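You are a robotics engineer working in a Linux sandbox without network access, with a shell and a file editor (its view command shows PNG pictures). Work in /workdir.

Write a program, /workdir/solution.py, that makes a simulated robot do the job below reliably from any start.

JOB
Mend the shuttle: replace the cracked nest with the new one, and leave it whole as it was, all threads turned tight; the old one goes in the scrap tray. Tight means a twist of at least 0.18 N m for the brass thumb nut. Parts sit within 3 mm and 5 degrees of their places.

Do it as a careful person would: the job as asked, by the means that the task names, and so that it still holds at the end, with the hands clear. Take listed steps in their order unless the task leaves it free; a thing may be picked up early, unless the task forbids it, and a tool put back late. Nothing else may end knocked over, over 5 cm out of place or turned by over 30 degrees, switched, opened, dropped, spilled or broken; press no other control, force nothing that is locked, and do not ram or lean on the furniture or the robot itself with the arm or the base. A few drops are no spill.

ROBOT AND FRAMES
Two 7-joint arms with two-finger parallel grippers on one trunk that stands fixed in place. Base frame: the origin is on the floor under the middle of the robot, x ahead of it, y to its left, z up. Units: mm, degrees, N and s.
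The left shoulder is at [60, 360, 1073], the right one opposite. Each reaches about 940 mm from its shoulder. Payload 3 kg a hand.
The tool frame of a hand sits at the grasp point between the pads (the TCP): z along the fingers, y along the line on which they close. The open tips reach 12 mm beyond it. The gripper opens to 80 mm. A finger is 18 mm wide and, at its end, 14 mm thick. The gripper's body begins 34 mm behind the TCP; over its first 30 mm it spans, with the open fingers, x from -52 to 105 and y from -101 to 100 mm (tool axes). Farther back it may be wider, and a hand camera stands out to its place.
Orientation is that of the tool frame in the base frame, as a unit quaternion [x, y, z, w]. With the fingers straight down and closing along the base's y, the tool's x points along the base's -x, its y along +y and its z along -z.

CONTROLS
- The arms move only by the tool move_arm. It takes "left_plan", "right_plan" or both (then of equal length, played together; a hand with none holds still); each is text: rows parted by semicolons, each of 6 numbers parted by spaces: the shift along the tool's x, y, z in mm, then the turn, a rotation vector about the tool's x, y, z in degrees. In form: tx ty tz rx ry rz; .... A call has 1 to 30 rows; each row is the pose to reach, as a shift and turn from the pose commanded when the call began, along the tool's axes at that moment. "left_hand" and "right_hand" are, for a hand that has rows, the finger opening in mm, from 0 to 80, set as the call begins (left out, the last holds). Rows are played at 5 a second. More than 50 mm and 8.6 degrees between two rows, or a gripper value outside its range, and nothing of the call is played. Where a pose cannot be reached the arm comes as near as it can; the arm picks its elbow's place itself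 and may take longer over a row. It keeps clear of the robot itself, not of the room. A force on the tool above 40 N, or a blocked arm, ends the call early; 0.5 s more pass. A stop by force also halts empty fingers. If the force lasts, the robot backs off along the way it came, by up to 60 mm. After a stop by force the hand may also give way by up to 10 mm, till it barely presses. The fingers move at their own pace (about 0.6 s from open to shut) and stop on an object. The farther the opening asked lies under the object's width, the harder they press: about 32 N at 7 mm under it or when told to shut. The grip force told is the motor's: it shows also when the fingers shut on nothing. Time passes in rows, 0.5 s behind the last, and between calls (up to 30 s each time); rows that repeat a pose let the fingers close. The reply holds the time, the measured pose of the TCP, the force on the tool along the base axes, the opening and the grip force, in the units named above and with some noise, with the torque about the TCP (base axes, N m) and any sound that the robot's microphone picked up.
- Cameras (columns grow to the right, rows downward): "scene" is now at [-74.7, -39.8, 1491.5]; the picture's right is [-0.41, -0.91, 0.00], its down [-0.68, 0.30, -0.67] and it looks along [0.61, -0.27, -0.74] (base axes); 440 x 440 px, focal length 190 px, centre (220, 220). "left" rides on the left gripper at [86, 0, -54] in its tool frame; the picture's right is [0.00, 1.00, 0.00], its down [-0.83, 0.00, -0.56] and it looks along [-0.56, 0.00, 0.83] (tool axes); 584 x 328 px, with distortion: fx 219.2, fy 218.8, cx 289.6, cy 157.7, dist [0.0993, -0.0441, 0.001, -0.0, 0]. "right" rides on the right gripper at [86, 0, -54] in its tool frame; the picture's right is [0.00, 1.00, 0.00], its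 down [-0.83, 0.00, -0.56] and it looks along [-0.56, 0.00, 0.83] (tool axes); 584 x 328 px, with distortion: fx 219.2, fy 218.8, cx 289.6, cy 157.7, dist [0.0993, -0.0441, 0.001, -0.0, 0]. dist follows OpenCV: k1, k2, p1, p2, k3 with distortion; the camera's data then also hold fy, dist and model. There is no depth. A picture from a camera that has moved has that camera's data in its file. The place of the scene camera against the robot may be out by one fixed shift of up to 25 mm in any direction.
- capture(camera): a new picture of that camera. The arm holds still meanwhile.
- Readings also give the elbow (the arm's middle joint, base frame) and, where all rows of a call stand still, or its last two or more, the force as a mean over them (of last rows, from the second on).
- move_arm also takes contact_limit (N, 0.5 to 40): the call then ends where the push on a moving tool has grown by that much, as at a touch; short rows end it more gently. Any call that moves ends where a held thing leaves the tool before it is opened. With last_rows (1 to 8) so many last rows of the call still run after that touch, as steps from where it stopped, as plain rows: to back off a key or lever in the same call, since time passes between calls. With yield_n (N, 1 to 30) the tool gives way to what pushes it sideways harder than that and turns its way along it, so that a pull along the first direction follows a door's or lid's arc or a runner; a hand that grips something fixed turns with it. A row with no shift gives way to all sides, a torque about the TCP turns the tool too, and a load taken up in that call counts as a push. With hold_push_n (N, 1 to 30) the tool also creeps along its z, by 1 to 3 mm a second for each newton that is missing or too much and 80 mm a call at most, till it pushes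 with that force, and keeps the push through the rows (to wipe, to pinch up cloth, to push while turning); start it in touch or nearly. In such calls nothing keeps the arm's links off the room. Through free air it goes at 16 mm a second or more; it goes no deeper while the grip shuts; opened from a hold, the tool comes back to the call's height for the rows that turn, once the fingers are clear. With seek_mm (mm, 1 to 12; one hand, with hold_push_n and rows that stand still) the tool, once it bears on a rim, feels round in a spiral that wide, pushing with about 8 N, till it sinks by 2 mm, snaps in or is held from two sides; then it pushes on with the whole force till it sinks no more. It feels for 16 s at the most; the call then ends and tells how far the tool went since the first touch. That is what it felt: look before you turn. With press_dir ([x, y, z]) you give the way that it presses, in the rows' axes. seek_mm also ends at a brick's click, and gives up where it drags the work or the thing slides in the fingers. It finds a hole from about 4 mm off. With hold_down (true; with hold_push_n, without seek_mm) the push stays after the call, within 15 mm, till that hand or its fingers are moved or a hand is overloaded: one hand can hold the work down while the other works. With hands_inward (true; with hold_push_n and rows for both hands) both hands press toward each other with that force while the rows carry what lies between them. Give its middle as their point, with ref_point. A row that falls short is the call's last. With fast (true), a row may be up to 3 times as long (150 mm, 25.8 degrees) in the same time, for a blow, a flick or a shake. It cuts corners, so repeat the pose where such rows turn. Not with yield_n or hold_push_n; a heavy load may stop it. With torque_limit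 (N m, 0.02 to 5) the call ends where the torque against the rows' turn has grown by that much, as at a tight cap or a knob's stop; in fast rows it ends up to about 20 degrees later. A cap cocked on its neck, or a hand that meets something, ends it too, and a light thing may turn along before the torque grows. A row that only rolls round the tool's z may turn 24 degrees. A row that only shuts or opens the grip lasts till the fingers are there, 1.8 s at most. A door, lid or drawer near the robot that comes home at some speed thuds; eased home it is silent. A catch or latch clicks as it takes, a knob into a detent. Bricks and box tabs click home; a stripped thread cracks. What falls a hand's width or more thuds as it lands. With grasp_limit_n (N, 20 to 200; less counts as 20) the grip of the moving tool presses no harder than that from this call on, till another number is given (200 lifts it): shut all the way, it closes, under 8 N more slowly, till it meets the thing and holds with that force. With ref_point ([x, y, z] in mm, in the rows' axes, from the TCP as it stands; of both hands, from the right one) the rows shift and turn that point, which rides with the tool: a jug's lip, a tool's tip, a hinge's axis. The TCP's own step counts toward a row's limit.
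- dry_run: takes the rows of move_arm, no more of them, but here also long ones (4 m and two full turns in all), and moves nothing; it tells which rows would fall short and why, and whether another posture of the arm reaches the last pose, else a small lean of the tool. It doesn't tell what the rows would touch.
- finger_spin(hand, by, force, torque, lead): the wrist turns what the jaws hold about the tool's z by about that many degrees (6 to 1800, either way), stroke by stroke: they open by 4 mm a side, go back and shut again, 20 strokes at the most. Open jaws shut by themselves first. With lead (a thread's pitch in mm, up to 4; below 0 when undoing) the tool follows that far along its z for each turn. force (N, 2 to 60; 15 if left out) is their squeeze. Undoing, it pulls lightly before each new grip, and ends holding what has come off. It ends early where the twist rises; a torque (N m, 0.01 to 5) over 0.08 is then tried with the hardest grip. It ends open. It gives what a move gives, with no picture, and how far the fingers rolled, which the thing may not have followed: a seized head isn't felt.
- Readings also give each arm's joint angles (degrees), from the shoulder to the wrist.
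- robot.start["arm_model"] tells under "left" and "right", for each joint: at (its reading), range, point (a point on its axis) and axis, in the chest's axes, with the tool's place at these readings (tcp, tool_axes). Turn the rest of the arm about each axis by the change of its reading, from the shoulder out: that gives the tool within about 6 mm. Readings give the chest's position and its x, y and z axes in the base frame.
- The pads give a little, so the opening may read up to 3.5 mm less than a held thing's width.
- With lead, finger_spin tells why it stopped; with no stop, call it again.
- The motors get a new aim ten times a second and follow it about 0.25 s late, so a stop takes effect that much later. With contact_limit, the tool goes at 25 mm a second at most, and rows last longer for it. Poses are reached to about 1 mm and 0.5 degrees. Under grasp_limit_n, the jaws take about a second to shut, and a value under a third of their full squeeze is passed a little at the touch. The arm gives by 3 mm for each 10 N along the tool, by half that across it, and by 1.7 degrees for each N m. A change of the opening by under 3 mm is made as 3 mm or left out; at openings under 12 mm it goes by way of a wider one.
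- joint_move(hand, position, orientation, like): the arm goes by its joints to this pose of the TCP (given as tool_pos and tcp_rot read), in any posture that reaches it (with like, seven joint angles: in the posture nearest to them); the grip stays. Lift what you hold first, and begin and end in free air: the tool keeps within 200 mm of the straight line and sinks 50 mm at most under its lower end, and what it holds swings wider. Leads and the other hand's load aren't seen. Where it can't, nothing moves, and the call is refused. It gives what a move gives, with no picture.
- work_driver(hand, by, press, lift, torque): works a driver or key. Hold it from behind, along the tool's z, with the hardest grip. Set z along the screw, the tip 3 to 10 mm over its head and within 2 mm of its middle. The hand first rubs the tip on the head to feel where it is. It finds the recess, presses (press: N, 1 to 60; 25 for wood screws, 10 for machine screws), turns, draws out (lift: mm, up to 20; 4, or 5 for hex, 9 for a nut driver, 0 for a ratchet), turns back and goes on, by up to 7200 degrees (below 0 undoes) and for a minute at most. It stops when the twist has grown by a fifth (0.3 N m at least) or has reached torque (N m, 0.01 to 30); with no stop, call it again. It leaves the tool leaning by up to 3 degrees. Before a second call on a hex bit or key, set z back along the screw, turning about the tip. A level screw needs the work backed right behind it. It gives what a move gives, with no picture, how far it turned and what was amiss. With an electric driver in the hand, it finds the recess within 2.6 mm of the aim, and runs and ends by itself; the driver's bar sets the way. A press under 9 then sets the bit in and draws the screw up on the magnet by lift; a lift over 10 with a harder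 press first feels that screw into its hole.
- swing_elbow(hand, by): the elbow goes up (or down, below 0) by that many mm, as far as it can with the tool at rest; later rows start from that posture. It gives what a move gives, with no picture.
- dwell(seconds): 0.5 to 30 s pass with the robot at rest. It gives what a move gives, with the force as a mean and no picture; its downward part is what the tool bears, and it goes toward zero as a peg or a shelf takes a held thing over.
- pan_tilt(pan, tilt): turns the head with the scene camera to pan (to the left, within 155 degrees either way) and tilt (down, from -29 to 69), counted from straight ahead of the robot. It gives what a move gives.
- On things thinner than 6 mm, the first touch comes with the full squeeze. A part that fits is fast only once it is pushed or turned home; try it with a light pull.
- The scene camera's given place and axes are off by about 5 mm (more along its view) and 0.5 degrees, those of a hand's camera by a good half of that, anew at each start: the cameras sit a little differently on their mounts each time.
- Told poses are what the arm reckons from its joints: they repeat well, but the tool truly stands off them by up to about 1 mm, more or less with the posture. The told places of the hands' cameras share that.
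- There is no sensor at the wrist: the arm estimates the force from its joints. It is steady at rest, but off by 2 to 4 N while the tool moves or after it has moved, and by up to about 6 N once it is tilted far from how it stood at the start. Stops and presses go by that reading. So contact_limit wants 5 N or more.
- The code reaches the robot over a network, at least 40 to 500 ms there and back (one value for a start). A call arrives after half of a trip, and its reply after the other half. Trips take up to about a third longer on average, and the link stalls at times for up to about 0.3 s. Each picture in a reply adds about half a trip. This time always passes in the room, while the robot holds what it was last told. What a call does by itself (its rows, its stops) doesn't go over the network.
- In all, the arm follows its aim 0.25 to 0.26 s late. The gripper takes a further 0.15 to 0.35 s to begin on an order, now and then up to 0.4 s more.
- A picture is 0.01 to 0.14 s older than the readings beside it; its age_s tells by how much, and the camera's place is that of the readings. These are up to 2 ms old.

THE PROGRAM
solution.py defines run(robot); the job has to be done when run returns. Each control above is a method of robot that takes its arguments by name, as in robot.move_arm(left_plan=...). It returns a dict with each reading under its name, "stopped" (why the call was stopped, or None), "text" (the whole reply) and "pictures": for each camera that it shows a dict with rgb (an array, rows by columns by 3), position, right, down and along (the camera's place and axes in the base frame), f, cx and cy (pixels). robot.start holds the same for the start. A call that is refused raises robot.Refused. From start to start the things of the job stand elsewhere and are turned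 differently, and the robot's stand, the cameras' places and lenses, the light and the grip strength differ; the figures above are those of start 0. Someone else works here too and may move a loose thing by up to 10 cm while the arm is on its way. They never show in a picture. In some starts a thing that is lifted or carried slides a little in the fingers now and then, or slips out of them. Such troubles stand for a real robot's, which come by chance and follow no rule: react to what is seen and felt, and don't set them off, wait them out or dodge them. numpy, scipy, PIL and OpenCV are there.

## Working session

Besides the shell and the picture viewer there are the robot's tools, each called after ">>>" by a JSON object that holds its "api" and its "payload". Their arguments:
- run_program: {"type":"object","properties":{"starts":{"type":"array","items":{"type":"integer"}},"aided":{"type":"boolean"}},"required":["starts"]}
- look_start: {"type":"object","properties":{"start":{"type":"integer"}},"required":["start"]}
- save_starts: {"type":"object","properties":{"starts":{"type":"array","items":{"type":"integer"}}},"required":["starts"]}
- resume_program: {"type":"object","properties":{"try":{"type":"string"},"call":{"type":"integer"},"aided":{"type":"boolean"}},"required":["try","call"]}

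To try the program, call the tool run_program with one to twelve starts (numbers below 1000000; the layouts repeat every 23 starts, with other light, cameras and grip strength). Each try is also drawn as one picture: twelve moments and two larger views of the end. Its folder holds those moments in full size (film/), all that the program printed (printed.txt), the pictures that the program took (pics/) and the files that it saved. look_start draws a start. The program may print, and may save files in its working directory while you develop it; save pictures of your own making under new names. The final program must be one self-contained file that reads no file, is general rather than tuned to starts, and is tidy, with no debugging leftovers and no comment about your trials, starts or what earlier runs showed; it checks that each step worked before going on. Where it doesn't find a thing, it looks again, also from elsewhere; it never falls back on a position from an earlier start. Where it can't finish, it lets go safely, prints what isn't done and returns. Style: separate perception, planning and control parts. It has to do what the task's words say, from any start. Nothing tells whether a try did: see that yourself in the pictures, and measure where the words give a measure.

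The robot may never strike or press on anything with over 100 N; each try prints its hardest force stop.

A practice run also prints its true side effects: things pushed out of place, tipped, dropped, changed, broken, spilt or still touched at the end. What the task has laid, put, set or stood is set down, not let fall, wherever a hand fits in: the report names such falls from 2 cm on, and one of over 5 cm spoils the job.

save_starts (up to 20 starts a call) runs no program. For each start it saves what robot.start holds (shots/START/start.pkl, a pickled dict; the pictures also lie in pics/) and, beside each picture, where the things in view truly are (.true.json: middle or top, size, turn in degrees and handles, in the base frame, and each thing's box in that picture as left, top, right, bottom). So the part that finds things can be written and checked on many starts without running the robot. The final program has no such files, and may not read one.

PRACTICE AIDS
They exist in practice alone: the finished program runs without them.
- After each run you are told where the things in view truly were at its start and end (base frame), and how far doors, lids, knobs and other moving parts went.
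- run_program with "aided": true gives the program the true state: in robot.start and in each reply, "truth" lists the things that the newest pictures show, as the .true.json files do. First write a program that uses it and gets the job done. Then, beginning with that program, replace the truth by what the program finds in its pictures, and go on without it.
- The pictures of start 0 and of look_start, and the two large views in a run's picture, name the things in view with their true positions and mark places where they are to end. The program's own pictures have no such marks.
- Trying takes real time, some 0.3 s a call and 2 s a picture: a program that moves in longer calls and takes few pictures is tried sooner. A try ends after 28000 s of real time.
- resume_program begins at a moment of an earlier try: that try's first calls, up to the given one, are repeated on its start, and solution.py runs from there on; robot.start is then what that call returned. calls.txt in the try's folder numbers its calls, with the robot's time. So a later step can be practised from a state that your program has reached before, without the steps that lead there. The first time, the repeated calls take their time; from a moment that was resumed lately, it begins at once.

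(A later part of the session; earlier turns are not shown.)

```bash
cd /workdir/dev/src; cat 50_scene*
```

```text
# =============================================================================
# Perception: keeping track of the parts
# =============================================================================

class Parts(dict):
    """The parts whose places are known, by name."""

    def __missing__(self, name):
        raise Trouble(f'the {name} is not where it was')


class Scene:
    """Where the shuttle and the parts are, kept up to date from the pictures."""

    def __init__(self):
        self.camera = Camera()
        self.shuttle = self.room = None
        self.parts = Parts()
        self.missing = {}               # the other parts, each with the place at which to begin looking
        self.mounted = set()            # the parts that sit on the studs
        self.held = self.hold = None    # the part in the hand, and its pose in the tool's frame

    def things(self, *without):
        return [self.shuttle] + [thing for name, thing in self.parts.items() if name not in without]

    def seat(self, name):
        return self.shuttle.pose @ SEATS[name]

    def search(self, name, views):
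        return Search(KINDS[name], views, self.things(name), self.room)

    def set_up(self, views, shuttle):
        """Make a first map from some views and the shuttle's rough pose."""
        pose, _ = fit_shuttle_and_camera(views, shuttle, AS_FOUND.values(), self.camera)
        self.shuttle = Thing(SHUTTLE, pose)
        self.parts = Parts({name: thing.moved(pose) for name, thing in AS_FOUND.items()})
        self.mounted = set(self.parts)
        self.missing = {name: self.shuttle.at for name in KINDS if name not in self.parts}
        self.map_room(views)
        for view in views:
            self.follow_loose(view)

    def map_room(self, views):
        self.room = Room(views, self.things(), self.shuttle.at)

    def observe(self, view):
        """Take in a new picture."""
        if self.held:
            thing, grade = self.search(self.held, [view]).in_hand(view.tool @ self.hold)
            if grade > LIKELY:
                self.hold = inverse(view.tool) @ thing.pose
            view.cover.append(Thing(thing.shape, view.tool @ self.hold))
        self.follow_shuttle(view)
        self.follow_loose(view)

    def follow_shuttle(self, view):
        """From close by, fit the shuttle anew; this also takes out the arm's own error there."""
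        if np.linalg.norm(view.tool[:2, 3] - self.shuttle.at[:2]) > 60 or distance(view.tool, self.shuttle.pose) > 140:
            return
        back = inverse(self.shuttle.pose)
        pose, share = fit_shuttle([view], self.shuttle.pose, [self.parts[name].moved(back) for name in self.mounted],
                                  [thing for name, thing in self.parts.items() if name not in self.mounted])
        if share > POSSIBLE:
            self.shuttle = Thing(SHUTTLE, pose)
            self.parts.update({name: self.parts[name].moved(pose @ back) for name in self.mounted})

    def follow_loose(self, view):
        """Check each loose part where it is thought to be, and look for the missing ones."""
        for name in KINDS:
            if name in self.mounted or name == self.held:
                continue
            search, known = self.search(name, [view]), self.parts.get(name)
            in_sight = search.visible(known, view)[1] if known else 0.0
            if known and (in_sight < 0.35 or distance(known.pose, view.eye()) > 450):
                continue
            sighting = search.refine(known.pose) if known else best_of([])
            if sighting.grade < SURE:
                other = search.anywhere()
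                if other.grade >= SURE and tilt_of(other.thing.pose) < 5:
                    sighting = other
            if sighting.grade > LIKELY:
                self.found(name, sighting.thing)
            elif in_sight > 0.6 and sighting.grade < POSSIBLE:
                self.lose(name, known.at)

    def gauge(self, name, view):
        """How far a mounted part is above its seat; None if the view does not show it on the studs."""
        search, seat = self.search(name, [view]), self.seat(name)
        thing, grade = best_of(search.settle(above(seat, z), np.eye(6)[:3], [0.3, 0.3, 3]) for z in (0, 3, 6))
        if grade < POSSIBLE:
            return None
        height = thing.at[2] - seat[2, 3]
        self.parts[name] = Thing(thing.shape, above(seat, height if height > 1.5 else 0))
        return height

    def screw(self, name, degrees):
        """A nut on its stud was turned clockwise; gives the height at which that leaves it."""
        seat = self.seat(name)
        height = np.clip(self.parts[name].at[2] - seat[2, 3] - PITCH * degrees / 360, 0, THREAD + 1)
        self.parts[name] = Thing(NUT, above(seat, height))
        return self.parts[name].at[2]

    def identify(self, name, views, place):
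        """Find out from views of several sides how a part lies near a place; False if it is not there."""
        search = self.search(name, views)
        lying = search.anywhere(near=place)
        if lying.grade < SURE:
            leaning = search.anywhere(free=True, near=place)
            lying = leaning if leaning.grade > lying.grade + 0.03 else lying
        if lying.grade > LIKELY:
            self.found(name, lying.thing)
        return lying.grade > LIKELY

    def found(self, name, thing):
        self.parts[name] = thing
        self.missing.pop(name, None)

    def lose(self, name, place):
        self.parts.pop(name, None)
        self.mounted.discard(name)
        self.missing[name] = np.r_[place[:2], self.room.bench]
        if name == self.held:
            self.held = None

    def take(self, name, hold):
        del self.parts[name]
        self.mounted.discard(name)
        self.held, self.hold = name, hold

    def put(self, pose, mounted=False):
        """The held part is let go at this pose."""
        name, self.held = self.held, None
        self.parts[name] = Thing(KINDS[name].shape, pose).settled()
        if mounted:
            self.mounted.add(name)

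    def in_tray(self, name):
        if name not in self.parts or 'tray' not in self.parts:
            return False
        part = self.parts[name].moved(inverse(self.parts['tray'].pose))
        corners = carry(part.pose, part.shape.corners)
        return bool((np.abs(corners[:, :2]) < TRAY_INSIDE + 4).all()) and part.highest() < TRAY_FLOOR + NEST_WIDTH + 3

    def in_the_way(self, nut):
        """Whether a loose nut lies on something else or close to a nest."""
        part = self.parts[nut]
        nests = [thing for thing in self.parts.values() if thing.shape is NEST]
        return part.lowest() > self.room.bench + 3 or any(nest.gap(part.at) < 30 for nest in nests)
```

```bash
cd /workdir/dev/src; cat 60_plan*
```

```text
# =============================================================================
# Planning: the arm's postures
# =============================================================================

class Chain:
    """The joints of an arm. The third one swings the elbow, and names the posture."""

    ELBOW, WRIST = 3, 4

    def __init__(self, start, side):
        model, chest = start['arm_model'][side], frame(start['chest position'], start['chest axes'])
        self.readings, self.ranges = np.array(model['at'], float), np.array(model['range'], float)
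        self.points = carry(chest, model['point'])
        self.axes = np.array([chest[:3, :3] @ axis / np.linalg.norm(axis) for axis in model['axis']])
        self.tool = chest @ frame(model['tcp'], model['tool_axes'])
        self.shoulder = self.points[1]

    def forward(self, joints):
        """The tool's pose, and a point and the axis of each joint."""
        pose, points, axes = np.eye(4), [], []
        for point, axis, angle in zip(self.points, self.axes, joints - self.readings):
            points.append(carry(pose, point))
            axes.append(pose[:3, :3] @ axis)
            pose = pose @ nudge([*point, *axis * angle]) @ shift(*-point)
        return pose @ self.tool, np.array(points), np.array(axes)

    def solve(self, joints, goal, swing=None):
        """The joints that reach a pose with the least change, or with the given swing; None if out of reach."""
        joints = np.array(joints, float)
        if swing is not None:
            joints[2] = swing
        for _ in range(20):
            tool, points, axes = self.forward(joints)
            miss = np.r_[(goal - tool)[:3, 3] / 300, cv2.Rodrigues(goal[:3, :3] @ tool[:3, :3].T)[0][:, 0]]
            if np.linalg.norm(miss) < 1e-4:
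                return joints
            slopes = np.vstack([np.cross(axes, tool[:3, 3] - points).T / 300, axes.T])
            slopes[:, 2] *= swing is None
            step = slopes.T @ np.linalg.solve(slopes @ slopes.T + 1e-4 * np.eye(6), miss)
            joints += np.degrees(step) * min(1.0, 0.4 / np.abs(step).max())
        return None

    def usual(self, goal):
        """Joints with the elbow up from which to solve for a pose."""
        bearing = heading(goal[:3, 3] - self.shoulder)
        return np.array([bearing, 45, 0, 90, 0, 45, bearing - tool_angles(goal)[0]])

    def spare(self, joints, room):
        """By about how many mm a posture keeps its distance from the room and from the joints' ends."""
        if joints is None:
            return -np.inf
        gaps = room.gap(self.forward(joints)[1][[self.ELBOW, self.WRIST]]) - (150, 85)
        ends = np.r_[joints - self.ranges[:, 0] - 6, self.ranges[:, 1] - 6 - joints, joints[3] - 45, 60 - abs(joints[2])]
        return min(gaps.min(), 5 * ends.min())

    def reaches(self, goal, room):
        swing = 0.17 * tool_angles(goal)[0] - 20
        joints = self.solve(self.usual(goal), goal, swing)
        return joints is not None and any(self.spare(self.solve(joints, goal, swing + more), room) > 0
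                                          for more in (0, -15, 15, -30))

    def stretches_to(self, goal):
        """Whether the arm gets to a pose at all before its elbow is straight."""
        joints = self.solve(self.usual(goal), goal, 0.0)
        return joints is not None and joints[3] > 36

    def posture_for(self, joints, start, path, room):
        """A better posture in which to begin a path; None if the present one will do."""
        def least_spare(posture):
            least = 0.0
            for pose in path:
                posture = None if posture is None else self.solve(posture, pose)
                least = min(least, self.spare(posture, room))
            return least

        best, best_spare = None, least_spare(joints) + 3
        for change in (-12, 12, -24, 24, -36, 36):
            if best_spare >= 0:
                break
            other = self.solve(joints, start, joints[2] + change)
            if self.spare(other, room) >= min(0.0, self.spare(joints, room)) and least_spare(other) > best_spare:
                best, best_spare = other, least_spare(other)
        return best


# =============================================================================
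# Planning: grasps, places and routes
# =============================================================================

Grasp = collections.namedtuple('Grasp', 'tool hold opening width margin')

PLAY = 12.0             # how much wider than a part the fingers open to let it go
RISE = 3.0              # how far above a part's middle the TCP holds it
STROKE = (-100, 120)    # the widest turn of the hand on a nut


class Planner:
    """Chooses tool poses that the arm reaches and at which the hand is clear.

    Goals are functions that list, for a part's shape and its pose in the hand,
    the tool poses at which it could be let go, the best first.
    """

    MARGINS = (12.0, 5.0)
    FINGER_MARGIN = 2.2

    def __init__(self, chain, scene):
        self.chain, self.scene = chain, scene
        self.blocked = []    # grasps on the way to which the hand met something

    @staticmethod
    @functools.lru_cache
    def finger_points(opening):
        return np.vstack([carry(finger.pose, FINGER.surface) for finger in fingers_at(opening)])

    def gap(self, points, without=None):
        """The least distance of the points from the bench and the things on it."""
        bench = self.scene.room.bench
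        low = points[points[:, 2] < bench + 125]
        return min(points[:, 2].min() - bench,
                   *(thing.gap(low).min(initial=np.inf) for thing in self.scene.things(without)))

    def clear(self, tool, opening, margin, without=None):
        return all(self.scene.room.gap(points).min() >= margin and self.gap(points, without) >= least
                   for body, least in ((PALM.corners, margin), (self.finger_points(opening), self.FINGER_MARGIN),
                                       (PALM.surface, margin)) for points in [carry(tool, body)])

    @staticmethod
    def handy(tool):
        yaw, lean, roll = tool_angles(tool)
        return -115 <= yaw <= 190 and -50 <= lean <= 55 and abs(roll) <= 30

    def fits(self, tool, opening, margin, without=None):
        return (self.handy(tool) and self.clear(tool, opening, margin, without)
                and self.chain.reaches(tool, self.scene.room))

    # ----- grasps

    @staticmethod
    def grips(thing):
        """The ways to close on a part: its pose (of those that look alike), the closing axis, its width there."""
        if thing.shape is NUT:
            axis = thing.pose[:3, 2]
            across = np.cross(axis, [1, 0, 0] if abs(axis[2]) > 0.95 else [0, 0, 1])
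            across /= np.linalg.norm(across)
            first = frame(thing.at, [np.cross(across, axis), across, axis])
            return [(pose, pose[:3, 1], NUT_WIDTH) for pose in (first @ turn('z', spin) for spin in range(0, 360, 15))]
        poses = [thing.pose, thing.pose @ turn('z', 180)]
        return ([(pose, pose[:3, 1], NEST_WIDTH) for pose in poses]
                + [(thing.pose, side * thing.pose[:3, 2], 2 * NEST_DROP) for side in (1, -1)])

    def grasps(self, thing, yaw_now):
        """All grasps of a part, the plainest first. A twisted one turns the part as the fingers shut."""
        long = thing.shape is NEST
        choices = []
        for (pose, closing, width), offset, rise, lean, twist, cramped in itertools.product(
                [grip for grip in self.grips(thing) if abs(grip[1][2]) < 0.45],
                (0, -12, 12, -24, 24, -36, 36) if long else [0],
                (RISE, 6, 9, 12, 15) if long else (RISE, 4.5, 6, 9, 11.5),
                (0, 10, -10, 20, -20, -30, 30, 40, 48),
                (0, 14, -14, 28, -28, 42, -42) if long else [0],
                (False, True)):
            yaw = (heading(closing) - 90 + twist - LOWEST_YAW) % 360 + LOWEST_YAW
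            cost = (abs(lean) / 8 + abs(twist) / 3 + abs(offset) / 8 + rise / 2 + 3 * cramped + 20 * abs(closing[2])
                    + abs(yaw - yaw_now) / 150 + max(0, abs(yaw - 10) - 100) / 15)
            choices.append((cost, pose, closing, width, offset, rise, lean, twist, cramped))
        for _, pose, closing, width, offset, rise, lean, twist, cramped in sorted(choices, key=lambda c: c[0]):
            at = carry(pose, [offset, 0, 0]) + [0, 0, rise]
            square = tool_pose(at, heading(closing) - 90, 0, -np.degrees(np.arcsin(closing[2]))) @ turn('y', lean)
            across = width / np.cos(np.radians(twist)) + 18 * np.tan(np.radians(abs(twist)))
            yield Grasp(spun(square, twist, at), inverse(square) @ pose,
                        min(round(across + (10 if cramped else 17)), OPEN), width, self.MARGINS[cramped])

    def grasp(self, name, goals, yaw_now):
        """The plainest grasp of a part from which it can be brought to a goal; None if there is none."""
        thing, room = self.scene.parts[name], self.scene.room
        for grasp in self.grasps(thing, yaw_now):
            if (any(distance(grasp.tool, tool) < 5 and angle_between(grasp.tool, tool) < 8 for tool in self.blocked)
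                    or not any(map(self.handy, goals(thing.shape, grasp.hold)))
                    or not self.fits(grasp.tool, grasp.opening, grasp.margin)):
                continue
            turned = grasp.tool @ grasp.hold
            body = carry(turned, thing.shape.surface)
            if abs(turned[:3, 0] @ thing.pose[:3, 0]) < 0.99 and thing.shape is NEST and (
                    room.gap(body).min() < 2 or self.gap(body, name) < -1):
                continue
            if self.release(name, grasp.hold, grasp.width, goals) is not None:
                return grasp
        return None

    def release(self, name, hold, width, goals):
        """The best tool pose at which to let go a part that is held so; None if there is none.

        The hand feels its way down to it, so the fingertips may touch a little before the part does.
        """
        return next((tool for margin in self.MARGINS for tool in goals(KINDS[name].shape, hold)
                     if self.fits(above(tool, 4), round(width + PLAY), margin, name)), None)

    # ----- goals

    def spare_round(self, name, points):
        """How much bare mat would be left round a part at each of these points."""
        gaps = [thing.gap(points + [0, 0, 6]) for thing in self.scene.things(name)]
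        radius = np.linalg.norm(KINDS[name].shape.corners[:, :2], axis=1).max()
        return np.min([self.scene.room.bare_radius(points), *gaps], axis=0) - radius

    def spots(self, name, near):
        """A few bare places on the mat for a part, each with room for the hand."""
        room = self.scene.room
        points = room.grid[::3, ::3, 0].reshape(-1, 3)
        spare = self.spare_round(name, points)
        cost = (np.linalg.norm(points - near, axis=1) + 6 * np.maximum(0, 50 - spare)
                + 6 * np.maximum(0, 140 - room.wall_gap(points)) + 6 * np.maximum(0, 140 - room.gap(points + [0, 0, 60]))
                + 6 * np.maximum(0, np.linalg.norm((points - self.chain.shoulder)[:, :2], axis=1) - 720))
        chosen = []
        for point in points[np.argsort(cost)][spare[np.argsort(cost)] > 8]:
            if len(chosen) < 5 and all(np.linalg.norm(point - other) > 40 for other in chosen):
                chosen.append(point)
        return chosen

    def on_bench(self, name, near, upright=True):
        """Goals on the bare mat: upright, or else tipped by a quarter turn, from where it can be righted."""
        slack = (0, 6, -6, 12, -12, 20, -20) if name in NUTS else (0, 4, -4, 8, -8)
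        tips = slack if upright else [side * 90 + more for more in slack for side in (1, -1)]
        spots, yaw_now = self.spots(name, near[:3, 3]), tool_angles(near)[0]
        yaws = sorted([yaw_now, *range(-90, 121, 30)], key=lambda yaw: abs(yaw - yaw_now))

        def goals(shape, hold):
            for tip in tips:
                tool = above(turn('y', tip) @ inverse(hold), -Thing(shape, turn('y', tip)).lowest())
                tool = turn('z', -tool_angles(tool)[0]) @ tool
                if self.handy(tool) and carry(tool, PALM.corners)[:, 2].min() > self.MARGINS[-1]:
                    yield from (shift(*spot) @ turn('z', yaw) @ tool for spot in spots
                                if self.spare_round(name, spot[None])[0] > 5 for yaw in yaws)
        return goals

    def in_tray(self, shape, hold):
        """Goals for a nest flat on the tray's floor."""
        tray = self.scene.parts['tray'].pose @ shift(z=TRAY_FLOOR)
        for rest in OLD_KIND.rests[:4]:
            if (rest @ inverse(hold))[2, 2] < -0.6:
                tools = [tray @ shift(x) @ turn('z', end + skew) @ rest @ inverse(hold)
                         for x, skew in ((0, 0), (-13, 0), (13, 0), (0, 15), (0, -15)) for end in (0, 180)]
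                yield from sorted(tools, key=lambda tool: abs(tool_angles(tool)[0] - 10) > 95)

    def on_studs(self, shape, hold):
        """Goals for a nest on the shuttle; it has to be held squarely and near its middle to be pushed home."""
        if abs(hold[0, 3]) < 16 and hold[2, 2] < -0.92 and abs(hold[1, 0]) < 0.025:
            tools = [self.scene.seat('new nest') @ turn('z', end) @ inverse(hold) for end in (0, 180)]
            yield from sorted(tools, key=lambda tool: abs(tool_angles(tool)[0] - 10))

    def on_thread(self, name):
        """Goals for a nut, held straight, at the beginning of its stud's thread and of a stroke."""
        yaw = self.stroke(name)[1]

        def goals(shape, hold):
            if abs(hold[0, 3]) < 3.5 and -1 < hold[2, 3] < 8 and hold[2, 2] < -0.99:
                place = self.scene.seat(name)[:3, 3] + [0, 0, THREAD]
                yield shift(*place) @ turn('z', yaw - tool_angles(inverse(hold))[0]) @ inverse(hold)
        return goals

    def stroke(self, name):
        """The widest range of yaw in which the hand can turn a nut."""
        place = self.scene.seat(name)[:3, 3] + [0, 0, RISE + 1]
        runs = itertools.groupby(range(STROKE[0], STROKE[1] + 1, 10), lambda yaw: self.clear(
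            tool_pose(place, yaw), NUT_WIDTH + PLAY, self.MARGINS[-1], name))
        yaws = max((list(run) for clear, run in runs if clear), key=len, default=[0])
        return yaws[0], yaws[-1]

    def viewpoints(self, place, height):
        """Tool poses at a height over the bench from which the camera looks at a place, each from another side."""
        for yaws in ((0, 15, -15), (55, 40, 70), (-55, -40, -70), (105, 120, 90), (-100, -90), (165, 150, 180)):
            for lean, yaw in itertools.product((0, -15, 15, 30), yaws):
                tool = tool_pose((0, 0, self.scene.room.bench + height), yaw, lean)
                eye = tool @ CAMERA_SEAT
                aim = eye[:3, 3] + eye[:3, 2] * (place[2] - eye[2, 3]) / eye[2, 2]
                tool = shift(*place - aim) @ tool
                if self.fits(tool, OPEN, self.MARGINS[0]):
                    yield tool
                    break

    # ----- routes

    def route(self, start, goal, opening):
        """The corners of a clear way between two tool poses: up, across and down; None if there is none."""
        scene, room = self.scene, self.scene.room
        body = [PALM.surface, self.finger_points(round(opening))]
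        if scene.held:
            body.append(carry(scene.hold, KINDS[scene.held].shape.surface))
        body = np.vstack(body)

        def raised(tool, level):
            return above(tool, max(0.0, room.bench + level - carry(tool, body)[:, 2].min()))

        def drawn_in(tool, from_wall, reach):
            """The tool at least so far from the wall, and at most so far out from the shoulder."""
            tool = shift(*room.wall[:3] * max(0.0, from_wall - room.wall_gap(tool[:3, 3]))) @ tool
            out = (tool[:3, 3] - self.chain.shoulder)[:2]
            return shift(*out * min(0.0, reach / np.linalg.norm(out) - 1)) @ tool

        def clear(tool):
            points = carry(tool, body)
            return room.gap(points).min() >= room_margin and self.gap(points) >= leeway

        def ways(level, limits):
            """Turning on the way, or only at its end, or only at its beginning."""
            first, last = raised(start, level), raised(goal, level)
            a, b = drawn_in(first, *limits), drawn_in(last, *limits)
            across = shift(*(b - a)[:3, 3])
            for middle in ([], [raised(across @ a, level)], [raised(inverse(across) @ b, level)]):
                yield [first, a, *middle, b, last]

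        leeway = 22 if scene.held and scene.held not in NUTS else 5    # a nest may tip in the fingers
        room_margin = min(11.0, *(room.wall_gap(carry(tool, body)).min() for tool in (start, goal))) - 1
        for level, limits in itertools.product(range(72 if scene.missing else 48, 260, 12),
                                               ((0, np.inf), (150, np.inf), (150, 600))):
            for corners in ways(level, limits):
                legs = [leg for leg in itertools.pairwise(corners) if not np.allclose(*leg)]
                if (all(clear(tool) for leg in legs for tool in glide(*leg, 10, 5))
                        and all(self.chain.stretches_to(tool) for leg in legs for tool in glide(*leg, 45, 12))):
                    return corners + [goal]
        return None
```

```bash
cd /workdir/dev/src; cat 70_arm*
```

```text
# =============================================================================
# Control: one arm
# =============================================================================

class Arm:
    """Moves an arm through poses in the base frame; `aim` is the pose that it was last told to hold."""

    ROWS = 20

    def __init__(self, robot, side):
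        self.robot, self.side, self.reply = robot, side, robot.start
        self.aim = self.pose
        self.camera_offsets = []

    def read(self, name):
        return np.array(self.reply[f'{self.side}_{name}'], float)

    @property
    def pose(self):
        return frame(self.read('tool_pos'), Rotation.from_quat(self.read('tcp_rot')).as_matrix().T)

    @property
    def yaw(self):
        return tool_angles(self.aim)[0]

    @property
    def width(self):
        return float(self.read('width'))

    def _call(self, control, **arguments):
        try:
            self.reply = getattr(self.robot, control)(**arguments)
        except self.robot.Refused as refusal:
            raise Trouble(f'{control} was refused: {refusal}') from refusal
        return self.reply['stopped']

    def _send(self, rows, opening, limits):
        """Play rows in one call, and work out where that leaves the aim; gives why the call stopped, if it did."""
        arguments = {f'{self.side}_plan': '; '.join(' '.join(f'{value:.3f}' for value in row) for row in rows)}
        if opening is not None:
            arguments[f'{self.side}_hand'] = float(opening)
        told = self.aim @ nudge(rows[-1])
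        stopped = self._call('move_arm', **arguments, **limits)
        miss = self._row(told, self.pose)
        if stopped or 'hold_push_n' in limits:
            self.aim = self.pose
            return stopped
        strayed = np.linalg.norm(miss[:3]) > 5 or np.linalg.norm(miss[3:]) > 4
        self.aim = self.pose if 'out of reach' in self.reply['text'] else told if strayed else told @ nudge(0.4 * miss)
        if strayed:
            raise Trouble('the arm fell short of its aim')
        return None

    @staticmethod
    def _row(start, pose):
        step = inverse(start) @ pose
        return np.r_[step[:3, 3], Rotation.from_matrix(step[:3, :3]).as_rotvec(degrees=True)]

    def play(self, poses, opening=None, **limits):
        """Move through the poses; gives why the arm stopped early, or None."""
        for first in range(0, len(poses), self.ROWS):
            stopped = self._send([self._row(self.aim, pose) for pose in poses[first:first + self.ROWS]],
                                 None if first else opening, limits)
            if stopped:
                return stopped
        return None

    def roll(self, degrees, pace=24.0, lead=0.0, opening=None, **limits):
        """Roll about the tool's z, clockwise seen from behind, going forward by the lead for each turn."""
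        count = max(1, int(np.ceil(abs(degrees) / pace)))
        angles = np.linspace(0, degrees, count + 1)[opening is None:]
        return self._send([np.array([0, 0, lead * angle / 360, 0, 0, angle]) for angle in angles], opening, limits)

    def set_fingers(self, opening):
        return self._send([np.zeros(6)], opening, {})

    def change_posture(self, joints):
        stopped = self._call('joint_move', hand=self.side, position=self.aim[:3, 3].tolist(),
                             orientation=Rotation.from_matrix(self.aim[:3, :3]).as_quat().tolist(), like=joints.tolist())
        if stopped:
            self.aim = self.pose
        return stopped

    def view(self, camera):
        picture = self.robot.capture(camera=self.side)['pictures'][self.side]
        tool = frame(picture['position'], [picture[axis] for axis in ('right', 'down', 'along')]) @ inverse(CAMERA_SEAT)
        self.camera_offsets.append(self.pose[:3, 3] - tool[:3, 3])
        return View(picture, shift(*np.mean(self.camera_offsets, axis=0)) @ tool, self.width, camera)
```

```bash
cd /workdir/dev/src; cat 80_job*
```

```text
# =============================================================================
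# Control: looking, picking up and setting down
# =============================================================================

HOVER = 55.0

# Tool poses from the arm's shoulder that overlook the bench, and where the idle hand waits.
LOOKOUTS = [tool_pose((580, 190, -70)), tool_pose((580, -10, -70)), tool_pose((680, 90, -120), lean=10),
            tool_pose((520, 330, -40), 25), tool_pose((460, 40, 0), lean=10)]
WAITING = tool_pose((420, -60, -23))


class Worker:
    """The right arm, with what it knows of the scene. Each skill checks its outcome and raises Trouble."""

    def __init__(self, robot):
        self.arm, self.chain = Arm(robot, 'right'), Chain(robot.start, 'right')
        self.scene = Scene()
        self.planner = Planner(self.chain, self.scene)

    # ----- moving

    def checked(self, stopped, touch_expected=False):
        """Pass on why a call stopped, unless the held part is gone or the arm met something unforeseen."""
        name = self.scene.held
        if name and (self.arm.width < 8 or 'left the tool' in (stopped or '')):
            self.scene.lose(name, self.arm.pose[:3, 3])
            raise Trouble(f'the {name} slipped out of the fingers')
        if stopped and not touch_expected:
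            raise Trouble(stopped)
        return stopped

    def move(self, poses, opening=None, **limits):
        self.checked(self.arm.play(poses, opening, **limits))

    def feel(self, poses, force):
        """Move till something bears with this force; gives whether it did."""
        return bool(self.checked(self.arm.play(poses, contact_limit=force), touch_expected=True))

    def travel(self, goal, opening=None, then=()):
        """Go to a pose by a clear route, in a posture that also suits the poses that follow."""
        self.loosen()
        corners = self.planner.route(self.arm.aim, goal, max(self.arm.width, opening or 0))
        if corners is None:
            raise Trouble('there is no clear way for the hand')
        path = []
        for a, b in itertools.pairwise(corners):
            if not np.allclose(a, b):
                path += [a] + glide(a, b, 22 if self.scene.held else 45)
        if distance(self.arm.aim, corners[0]) > 2:
            self.move(glide(self.arm.aim, corners[0], 22))
        posture = self.chain.posture_for(self.arm.read('joint angles'), corners[0], [*path, *then], self.scene.room)
        if posture is not None:
            self.checked(self.arm.change_posture(posture))
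        self.move(path[1:] + [goal], opening)

    def line_up(self, tool, opening=None):
        """Bring the tool exactly to a pose close by."""
        for _ in range(4):
            self.move(glide(self.arm.aim, tool), opening)
            if distance(self.arm.pose, tool) < 0.4 and angle_between(self.arm.pose, tool) < 0.5:
                return

    def rise(self, height):
        start = self.arm.pose
        self.move(glide(start, above(start, height)), contact_limit=15)

    def loosen(self):
        """Open the fingers a little if they press on something that is not to be carried."""
        if not self.scene.held and self.arm.read('grasp_force') > 5:
            self.checked(self.arm.set_fingers(min(self.arm.width + PLAY, OPEN)))

    def shut(self, width, tool=None):
        """Close the fingers, at a pose close by if one is given, on something of this width."""
        self.move([self.arm.aim if tool is None else tool] * 2, 0)
        for _ in range(3):
            if self.arm.read('grasp_force') < 12 or self.arm.width > width + 2:
                self.checked(self.arm.set_fingers(0))
        if not width - 4 < self.arm.width < width + 2:
            raise Trouble(f'the fingers shut to {self.arm.width:.0f} mm, not on something of {width:.0f} mm')

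    # ----- looking

    def glance(self):
        view = self.arm.view(self.scene.camera)
        self.scene.observe(view)
        return view

    def look(self):
        """Take a picture; all parts have to be accounted for after it."""
        view = self.glance()
        for name in self.scene.missing:
            raise Trouble(f'the {name} is not where it was')
        return view

    def survey(self):
        """Find the shuttle from above the bench, then measure it and map the room from closer by."""
        scene, views, shuttle = self.scene, [], None
        for lookout in LOOKOUTS:
            self.move(glide(self.arm.aim, shift(*self.chain.shoulder) @ lookout), OPEN)
            views.append(self.arm.view(scene.camera))
            if len(views) == 2:
                seat_camera(views, scene.camera)
            if len(views) >= 3 and (shuttle := find_shuttle(views[-3:], AS_FOUND.values())) is not None:
                break
        else:
            raise Trouble('the shuttle cannot be found')
        for offset, yaw in (((0, 0, 130), 0), ((-20, 10, 150), 60)):
            self.move(glide(self.arm.aim, tool_pose(shuttle[:3, 3] + offset, yaw)))
            views.append(self.arm.view(scene.camera))
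        scene.set_up(views, shuttle)
        while scene.missing:
            views.append(self.hunt(next(iter(scene.missing))))
        scene.map_room(views)

    def hunt(self, name):
        """Look for a missing part, first where it was last seen and then all over the mat; gives the last view."""
        scene, examined = self.scene, []
        places = [(scene.missing[name], 150, 2)] + [
            (scene.shuttle.at + (x, y, 0), 200, 3) for x, y in ((-60, 0), (-60, -160), (-40, 200), (100, -90), (100, 120))]
        for place, height, sides in places:
            for tool in itertools.islice(self.planner.viewpoints(place, height), sides):
                self.travel(tool, None if scene.held else OPEN)
                view = self.glance()
                if name not in scene.missing:
                    return view
                search = scene.search(name, [view])
                hint, grade = best_of([search.anywhere(), search.anywhere(free=True)])
                if grade > POSSIBLE and sum(np.linalg.norm(hint.at - other) < 30 for other in examined) < 2:
                    examined.append(hint.at)
                    if self.examine(name, hint.at):
                        return view
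        raise Trouble(f'the {name} cannot be found')

    def examine(self, name, place):
        """Look closely from several sides at what may be a missing part; gives whether it is."""
        views = []
        for tool in itertools.islice(self.planner.viewpoints(place, 100 if name in NUTS else 130), 3):
            self.travel(tool)
            views.append(self.glance())
            if name not in self.scene.missing:
                return True
        return bool(views) and self.scene.identify(name, views, place)

    # ----- picking up

    def ways_to_bench(self, name):
        return [self.planner.on_bench(name, self.arm.aim, upright) for upright in (True, False)]

    def fetch(self, name, goals):
        """Get a part into the hand so that it can reach a goal, if need be by setting it down elsewhere first."""
        for _ in range(5):
            if not self.scene.held:
                self.pick_up(name, goals)
            if self.planner.release(name, self.scene.hold, self.arm.width, goals) is not None:
                return
            self.set_aside()
        raise Trouble(f'the {name} cannot be taken the right way')

    def pick_up(self, name, goals=None):
        scene = self.scene
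        choices = ([goals] if goals else []) + self.ways_to_bench(name)
        for attempt in range(5):
            grasp = next(filter(None, (self.planner.grasp(name, choice, self.arm.yaw) for choice in choices)), None)
            if grasp is None:
                raise Trouble(f'there is no room to grasp the {name}')
            hover = above(grasp.tool, HOVER)
            if attempt and distance(hover, self.arm.aim) < 15 and angle_between(hover, self.arm.aim) < 20:
                break
            self.travel(hover, grasp.opening, [grasp.tool])
            self.look()
        else:
            raise Trouble(f'the {name} does not stay in its place')

        expected = scene.parts[name].pose
        self.move(glide(self.arm.aim, hover), grasp.opening)
        if self.feel(glide(hover, grasp.tool), 8):
            self.planner.blocked.append(grasp.tool)
            raise Trouble(f'the hand met something on its way down to the {name}')
        self.look()
        if distance(scene.parts[name].pose, expected) > 4:
            raise Trouble(f'the {name} has moved')
        self.shut(grasp.width)
        scene.take(name, grasp.hold)
        self.rise(HOVER)
        self.look()

    # ----- setting down

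    def carry_over(self, goals, height, then=lambda tool: [tool]):
        """Bring the held part over a goal and see how it sits in the fingers; gives the tool pose for letting go."""
        name = self.scene.held
        for attempt in range(5):
            tool = self.planner.release(name, self.scene.hold, self.arm.width, goals)
            if tool is None:
                raise Trouble(f'the {name} cannot be set down as it is held')
            hover = above(tool, height)
            if attempt and distance(hover, self.arm.aim) < 4 and angle_between(hover, self.arm.aim) < 4:
                return tool
            self.travel(hover, then=then(tool))
            self.look()
        raise Trouble(f'the {name} does not stay still in the fingers')

    def touch_down(self, tool):
        """Lower the held part to about this pose till it bears; gives how far above the pose that was."""
        gentle = [above(tool, z) for z in np.arange(6, -17, -1.5) if tool[2, 3] + z < self.arm.aim[2, 3]]
        if not self.feel(glide(self.arm.aim, gentle[0]) + gentle[1:], 6):
            raise Trouble(f'nothing bears the {self.scene.held}')
        return self.arm.pose[2, 3] - tool[2, 3]

    def let_go(self, tool, mounted=False):
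        self.scene.put(tool @ self.scene.hold, mounted)
        self.loosen()
        self.rise(HOVER)

    def set_down(self, goals):
        tool = self.carry_over(goals, 48)
        self.move(glide(self.arm.aim, above(tool, 48)))
        if self.touch_down(tool) > 10:
            raise Trouble(f'something is under the {self.scene.held}')
        self.let_go(tool)
        self.look()

    def set_aside(self):
        """Set the held part down on the mat, upright if the hold allows it."""
        name = self.scene.held
        for goals in self.ways_to_bench(name):
            if self.planner.release(name, self.scene.hold, self.arm.width, goals) is not None:
                return self.set_down(goals)
        return self.lay_down()

    def lay_down(self):
        """Lower the held part straight down onto whatever is there, and let it go."""
        start, name = self.arm.aim, self.scene.held
        depth = start[2, 3] - self.scene.room.bench
        self.feel([above(start, -z) for z in np.arange(2, depth, 2)], 6)
        self.let_go(self.arm.pose)
        self.scene.lose(name, start[:3, 3])

    def back_off(self):
        """After trouble: let go of whatever is fast, and rise clear of the things on the bench."""
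        scene, start = self.scene, self.arm.pose
        height = scene.room.bench + 80 - start[2, 3]
        if scene.held and height > 0 and self.feel([above(start, z) for z in np.arange(2, height + 2, 2)], 12):
            name = scene.held
            scene.put(self.arm.pose @ scene.hold, mounted=name in NUTS)
            if name not in NUTS or np.linalg.norm((scene.parts[name].pose - scene.seat(name))[:2, 3]) > 5:
                scene.lose(name, start[:3, 3])
        self.loosen()
        if not scene.held and height > 0:
            self.rise(height)


# =============================================================================
# Control: the job
# =============================================================================

TIGHT = 0.18    # N m


class Mending(Worker):
    """Takes the steps that the state of the scene calls for, so that one that fails is simply taken again."""

    def __init__(self, robot):
        super().__init__(robot)
        self.tight = set()
        self.inspected = False

    # ----- nuts

    def reach_nut(self, name, yaw, sweep):
        """Bring the open fingers round a nut on its stud; gives the place for the TCP."""
        def place():
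            return self.scene.parts[name].at + [0, 0, RISE + 0.3]

        if np.linalg.norm(self.arm.aim[:3, 3] - place()) > 8:
            self.travel(tool_pose(place() + [0, 0, 40], yaw), NUT_WIDTH + PLAY + 5,
                        glide(tool_pose(place(), yaw), tool_pose(place(), yaw + sweep)))
            self.gauge(name, self.look())
            self.line_up(tool_pose(place() + [0, 0, 40], yaw))
            self.move([tool_pose(place(), yaw)], contact_limit=8)
        return place()

    def gauge(self, name, view):
        """How far a part on the studs is above its seat, as a view shows it."""
        height = self.scene.gauge(name, view)
        if height is None:
            self.scene.lose(name, self.scene.seat(name)[:3, 3])
            raise Trouble(f'the {name} is not on the shuttle')
        return height

    def turn_nut(self, name, place, start, end, **manner):
        """Grip a nut anew at one yaw and turn it to another; `place` follows it. Gives whether it held back."""
        if abs(self.arm.yaw - start) > 2 or self.arm.read('grasp_force') > 5:
            self.checked(self.arm.roll(self.arm.yaw - start, opening=NUT_WIDTH + PLAY))
        self.shut(NUT_WIDTH, tool_pose(place, start))
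        self.centre(place)
        stopped = self.checked(self.arm.roll(start - end, lead=PITCH, **manner), 'torque_limit' in manner)
        self.centre(place)
        place[2] = self.scene.screw(name, start - self.arm.yaw) + RISE + 0.3
        return bool(stopped)

    def centre(self, place):
        """The jaws pull the hand onto the nut's axis along the line on which they close."""
        closing = self.arm.pose[:2, 1]
        place[:2] += closing * ((self.arm.pose[:2, 3] - place[:2]) @ closing)

    @staticmethod
    def strokes(sweep):
        """More strokes of this many degrees than the whole thread needs."""
        return int((THREAD + 3) / PITCH * 360 / max(sweep, 60))

    def comes_free(self):
        """Pull lightly at the held nut."""
        start = self.arm.pose
        fast = self.feel([above(start, z) for z in range(1, 9)], 6)
        if fast:
            self.move([start])
        return not fast

    def unscrew(self, name):
        scene = self.scene
        low, high = self.planner.stroke(name)
        place = self.reach_nut(name, low, high - low)
        for _ in range(self.strokes(high - low)):
            self.turn_nut(name, place, low, high)
            nut = scene.parts[name].pose
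            if nut[2, 3] - scene.seat(name)[2, 3] > THREAD - 1.5:
                scene.take(name, shift(z=RISE) @ turn('y', 180))
                if self.comes_free():
                    self.rise(10)
                    self.look()
                    return self.set_aside()
                scene.put(nut, mounted=True)
        raise Trouble(f'the {name} does not come off')

    def park(self, name):
        if not self.scene.held:
            self.pick_up(name)
        self.set_aside()

    def start_thread(self, name):
        scene, goals = self.scene, self.planner.on_thread(name)
        low, high = self.planner.stroke(name)

        def stroke(tool):
            return [spun(tool, -angle, (tool @ scene.hold)[:3, 3]) for angle in range(8, high - low + 1, 8)]

        self.fetch(name, goals)
        for attempt in range(3):
            tool = self.carry_over(goals, 12, stroke)
            self.line_up(above(tool, 10))
            self.touch_down(tool)
            if attempt:
                self.seek()
            self.move(stroke(self.arm.aim), hold_push_n=5)
            if not self.comes_free():
                scene.put(above(scene.seat(name), THREAD), mounted=True)
                scene.screw(name, high - low)
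                return
        raise Trouble(f'the {name} does not take the thread')

    def seek(self):
        """Feel round for the studs' holes."""
        self.checked(self.arm.play([self.arm.aim] * 2, hold_push_n=8, seek_mm=4), touch_expected=True)

    def tighten(self, name):
        scene = self.scene
        low, high = self.planner.stroke(name)
        place = self.reach_nut(name, high, low - high)
        for _ in range(self.strokes(high - low)):
            held_back = self.turn_nut(name, place, high, low, torque_limit=0.3)
            down = scene.parts[name].at[2] - scene.seat(name)[2, 3] < 0.1
            if (held_back or down) and self.nip_up(name, place, low, high):
                break
        else:
            raise Trouble(f'the {name} does not get tight')
        self.loosen()
        self.rise(45)
        if self.gauge(name, self.look()) > 2:
            raise Trouble(f'the {name} is tight but not down on the nest')
        self.tight.add(name)

    def nip_up(self, name, place, low, high):
        """Turn a nut on till the pads slide on it, and try it slowly with the twist; gives whether it bore that twice."""
        start = min(high, (low + high) / 2 + 48)
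        for _ in range(2):
            self.turn_nut(name, place, start, max(low, start - 96), torque_limit=3 * TIGHT)
            if not self.turn_nut(name, place, start, start - 12, pace=1.5, torque_limit=1.15 * TIGHT):
                return False
        return True

    # ----- nests

    def scrap(self, name):
        self.fetch(name, self.planner.in_tray)
        self.set_down(self.planner.in_tray)
        if not self.scene.in_tray(name):
            raise Trouble(f'the {name} is not in the tray')

    def fit(self, name):
        self.fetch(name, self.planner.on_studs)
        for height in (26, 8):
            tool = self.carry_over(self.planner.on_studs, STUD_TOP - PLATE_TOP + height)
        self.line_up(above(tool, STUD_TOP - PLATE_TOP + 6))
        if self.touch_down(tool) > 2.5:
            self.seek()
            if self.touch_down(above(self.arm.aim, tool[2, 3] - self.arm.aim[2, 3])) > 2.5:
                raise Trouble(f'the {name} does not go down over the studs')
        self.let_go(tool, mounted=True)
        if self.gauge(name, self.look()) > 2:
            self.scene.lose(name, tool[:3, 3])
            raise Trouble(f'the {name} is not down on the plate')

    # ----- the whole

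    def inspect(self, _):
        """A last look at the tray and at the shuttle."""
        for place, height in ((self.scene.parts['tray'].at, 150), (self.scene.seat('new nest')[:3, 3], 120)):
            for tool in itertools.islice(self.planner.viewpoints(place, height), 1):
                self.travel(tool, OPEN)
            view = self.look()
        for name in ('new nest', *NUTS):
            if self.gauge(name, view) > 2:
                self.tight.discard(name)
        self.inspected = True

    def due_steps(self):
        """The steps that can be taken now, each with the part that it is about, the most pressing first."""
        scene = self.scene
        nuts = sorted((nut for nut in NUTS if nut not in scene.missing), key=lambda nut: nut != scene.held)
        yield from ((self.hunt, name) for name in scene.missing)
        if 'new nest' not in scene.mounted:
            for nut in nuts:
                if nut in scene.mounted:
                    yield self.unscrew, nut
                elif nut == scene.held or scene.in_the_way(nut):
                    yield self.park, nut
            if scene.mounted & set(NUTS):
                return
        if not scene.in_tray('old nest') and not {'old nest', 'tray'} & set(scene.missing):
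            yield self.scrap, 'old nest'
        if 'new nest' in scene.mounted:
            yield from ((self.tighten if nut in scene.mounted else self.start_thread, nut)
                        for nut in sorted(nuts, key=lambda nut: nut not in scene.mounted) if nut not in self.tight)
        elif 'old nest' not in scene.mounted and 'new nest' not in scene.missing:
            yield self.fit, 'new nest'
        if not self.inspected and not self.undone():
            yield self.inspect, None

    def work(self):
        self.survey()
        failures = collections.Counter()
        for _ in range(100):
            steps = [due for due in self.due_steps() if failures[due] < (2 if due[0] == self.hunt else 8)]
            if not steps:
                return
            step, name = steps[0]
            try:
                if self.scene.held and step != self.hunt and (self.scene.held != name or failures[step, name] % 2):
                    self.set_aside()
                step(name)
            except Trouble as trouble:
                print(f'Trouble: {trouble}')
                failures[step, name] += 1
                with contextlib.suppress(Trouble):
                    self.back_off()

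    def withdraw(self):
        """Set down what is still held, and take the hand away."""
        if self.scene.room:
            for put_away in (self.set_aside, self.set_aside, self.lay_down):
                with contextlib.suppress(Trouble):
                    self.back_off()
                    if self.scene.held:
                        put_away()
            self.travel(shift(*self.chain.shoulder) @ LOOKOUTS[0], OPEN)

    def undone(self):
        done = {'the old nest is not in the scrap tray': self.scene.in_tray('old nest'),
                'the new nest is not on the shuttle': 'new nest' in self.scene.mounted,
                **{f'the {nut} is not tight on the new nest': nut in self.tight for nut in NUTS}}
        return [text for text, is_done in done.items() if not is_done]


def clear_left_arm(robot):
    arm = Arm(robot, 'left')
    arm.play(glide(arm.aim, shift(*Chain(robot.start, 'left').shoulder) @ WAITING))


def run(robot):
    job = Mending(robot)
    for stage in (functools.partial(clear_left_arm, robot), job.work, job.withdraw):
        try:
            stage()
        except Exception as trouble:    # whatever went wrong, the hand still has to let go and withdraw
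            print(f'Stopped: {trouble}')
    undone = job.undone()
    print('Not done: ' + '; '.join(undone) if undone else 'The shuttle is mended.')
```

```bash
cd /workdir; cat dev/inject.py; cat dev/build.py; cat dev/shot.py; cat dev/lg.sh; cat dev/ed.py; ls; ls tries | tail -30 2>/dev/null; cat dev/src/9* 2>/dev/null; ls dev
```

```text
# ---------------------------------------------------------------- practice only: let go of parts in mid-carry
_WANT = {'old nest': 1, 'new nest': 1, 'first nut': 0, 'second nut': 0}
_RNG = {}
_move = Worker.move
def _move2(self, poses, opening=None, **limits):
    name = self.scene.held
    if 'r' not in _RNG: _RNG['r'] = np.random.default_rng(int(self.arm.robot.start['pictures']['scene']['rgb'].sum()) % 100003 if 'pictures' in self.arm.robot.start else 0)
    rng = _RNG['r']
    if name and _WANT.get(name) and not limits and len(poses) >= 5 and distance(poses[0], poses[-1]) > 70 and (name not in NUTS or rng.random() < 0.6):
        _WANT[name] -= 1
        k = int(rng.integers(1, len(poses) - 1))
        _move(self, poses[:k], opening)
        _log('INJECT', name, k, len(poses), self.arm.pose[:3, 3])
        self.arm.play(poses[k:k + 1] * 2, self.arm.width + 25)
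        self.arm.play([above(self.arm.aim, 25)])
        self.arm.set_fingers(0); self.arm.set_fingers(0)
        self.checked('the held thing left the tool')
    return _move(self, poses, opening, **limits)
Worker.move = _move2
import glob,sys
src=''.join(open(f).read() for f in sorted(glob.glob('/workdir/dev/src/*.py')))
extra=''.join('\n\n'+open('/workdir/dev/'+n+'.py').read() for n in sys.argv[1:])
open('/workdir/solution.py','w').write(src+extra)
print(len(src.splitlines()),'lines',sys.argv[1:])
exec(open('/workdir/dev/load.py').read())
import json
def shots(run):
    d=pickle.load(open(f'/workdir/runs/{run}/shots.pkl','rb'))
    fs=sorted(glob.glob(f'/workdir/runs/{run}/pics/*_right.json'))
    room=Room.__new__(Room); room.__dict__=dict(d['room']); room.gaps=room.gaps.astype(np.float32)
    return d,fs,room
_C={}
def shot(run,n,before=False):
    """scene (after or before picture n) and its view"""
    if run not in _C: _C[run]=shots(run)
    d,fs,room=_C[run]
    k=[s['n'] for s in d['shots']].index(n); s=d['shots'][k]; q=d['shots'][k-1] if before else s
    best=None
    eye=(s['tool']@CAMERA_SEAT)
    cands=[(np.linalg.norm(np.array(json.load(open(f))['position'])-eye[:3,3]),f) for f in fs]
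    near=[f for e,f in cands if e<1.0]
    f=near[0] if len(near)==1 else fs[len(fs)-len(d['shots'])+k] if fs[len(fs)-len(d['shots'])+k] in near else min(cands)[1]
    j=json.load(open(f)); j['rgb']=cv2.imread(f[:-5]+'.png')[:,:,::-1]
    sc=Scene(); sc.camera.error,sc.camera.cast=s['error'],s['cast']; sc.room=room
    sc.shuttle=Thing(SHUTTLE,q['shuttle']); sc.parts={m:Thing(KINDS[m].shape,p) for m,p in q['parts'].items()}
    sc.mounted,sc.held,sc.hold,sc.missing=set(q['mounted']),q['held'],q['hold'],dict(q['missing'])
    return sc,View(j,s['tool'],s['opening'],sc.camera)
def planner(run,sc):
    d,_,room=_C[run]
    if not hasattr(room,'grid'):
        room.grid=room.origin + room.CELL * np.moveaxis(np.indices((115, 160, 56)), 0, -1)
    return Planner(Chain(d['start'],'right'),sc)
def show(run,ns,out='tmp/m0.png',cols=2,S=2,scale=.7):
    ims=[]
    for n in ns:
        sc,v=shot(run,n); th=list(sc.parts.values())+([Thing(KINDS[sc.held].shape,v.tool@sc.hold)] if sc.held else [])
        ims.append(draw(v,th,S=S))
    mont(ims,out,cols=cols,scale=scale,rot=False)
#!/bin/bash
# usage: lg.sh run from to [width]
awk -v a=$2 -v b=$3 '{n=substr($2,2)+0} n>=a && n<=b' /workdir/runs/$1/log.txt | sed -E 's/ +/ /g; s/j3,4 \[[^]]*\] ey [-0-9.]+//; s/\([0-9.]+s\)//; s/stopped in row ([0-9]+) \(right hand\):/STOP r\1/; s/; the commanded.*//; s/ERR tray \[[^]]*\]//; s/move_ plan=/m/' | cut -c1-${4:-190}
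def sub(f,a,b,n=1):
    f='/workdir/dev/src/'+{'G':'10_geometry','S':'20_shapes','V':'30_view','F':'40_find','R':'45_room','C':'50_scene','P':'60_plan','A':'70_arm','J':'80_job'}[f]+'.py'
    s=open(f).read(); assert s.count(a)>=1,(f,a); open(f,'w').write(s.replace(a,b) if n==0 else s.replace(a,b,n))
dev
pics
runs
shots
solution.py
start0
tab.py
tmp
build.py
cam.py
debug.py
ds.py
ed.py
ex
exp_torque.py
inject.py
kin.py
lg.sh
lib0.py
load.py
mont.py
ov.py
shot.py
slides.py
srcls: cannot access 'tries': No such file or directory
```

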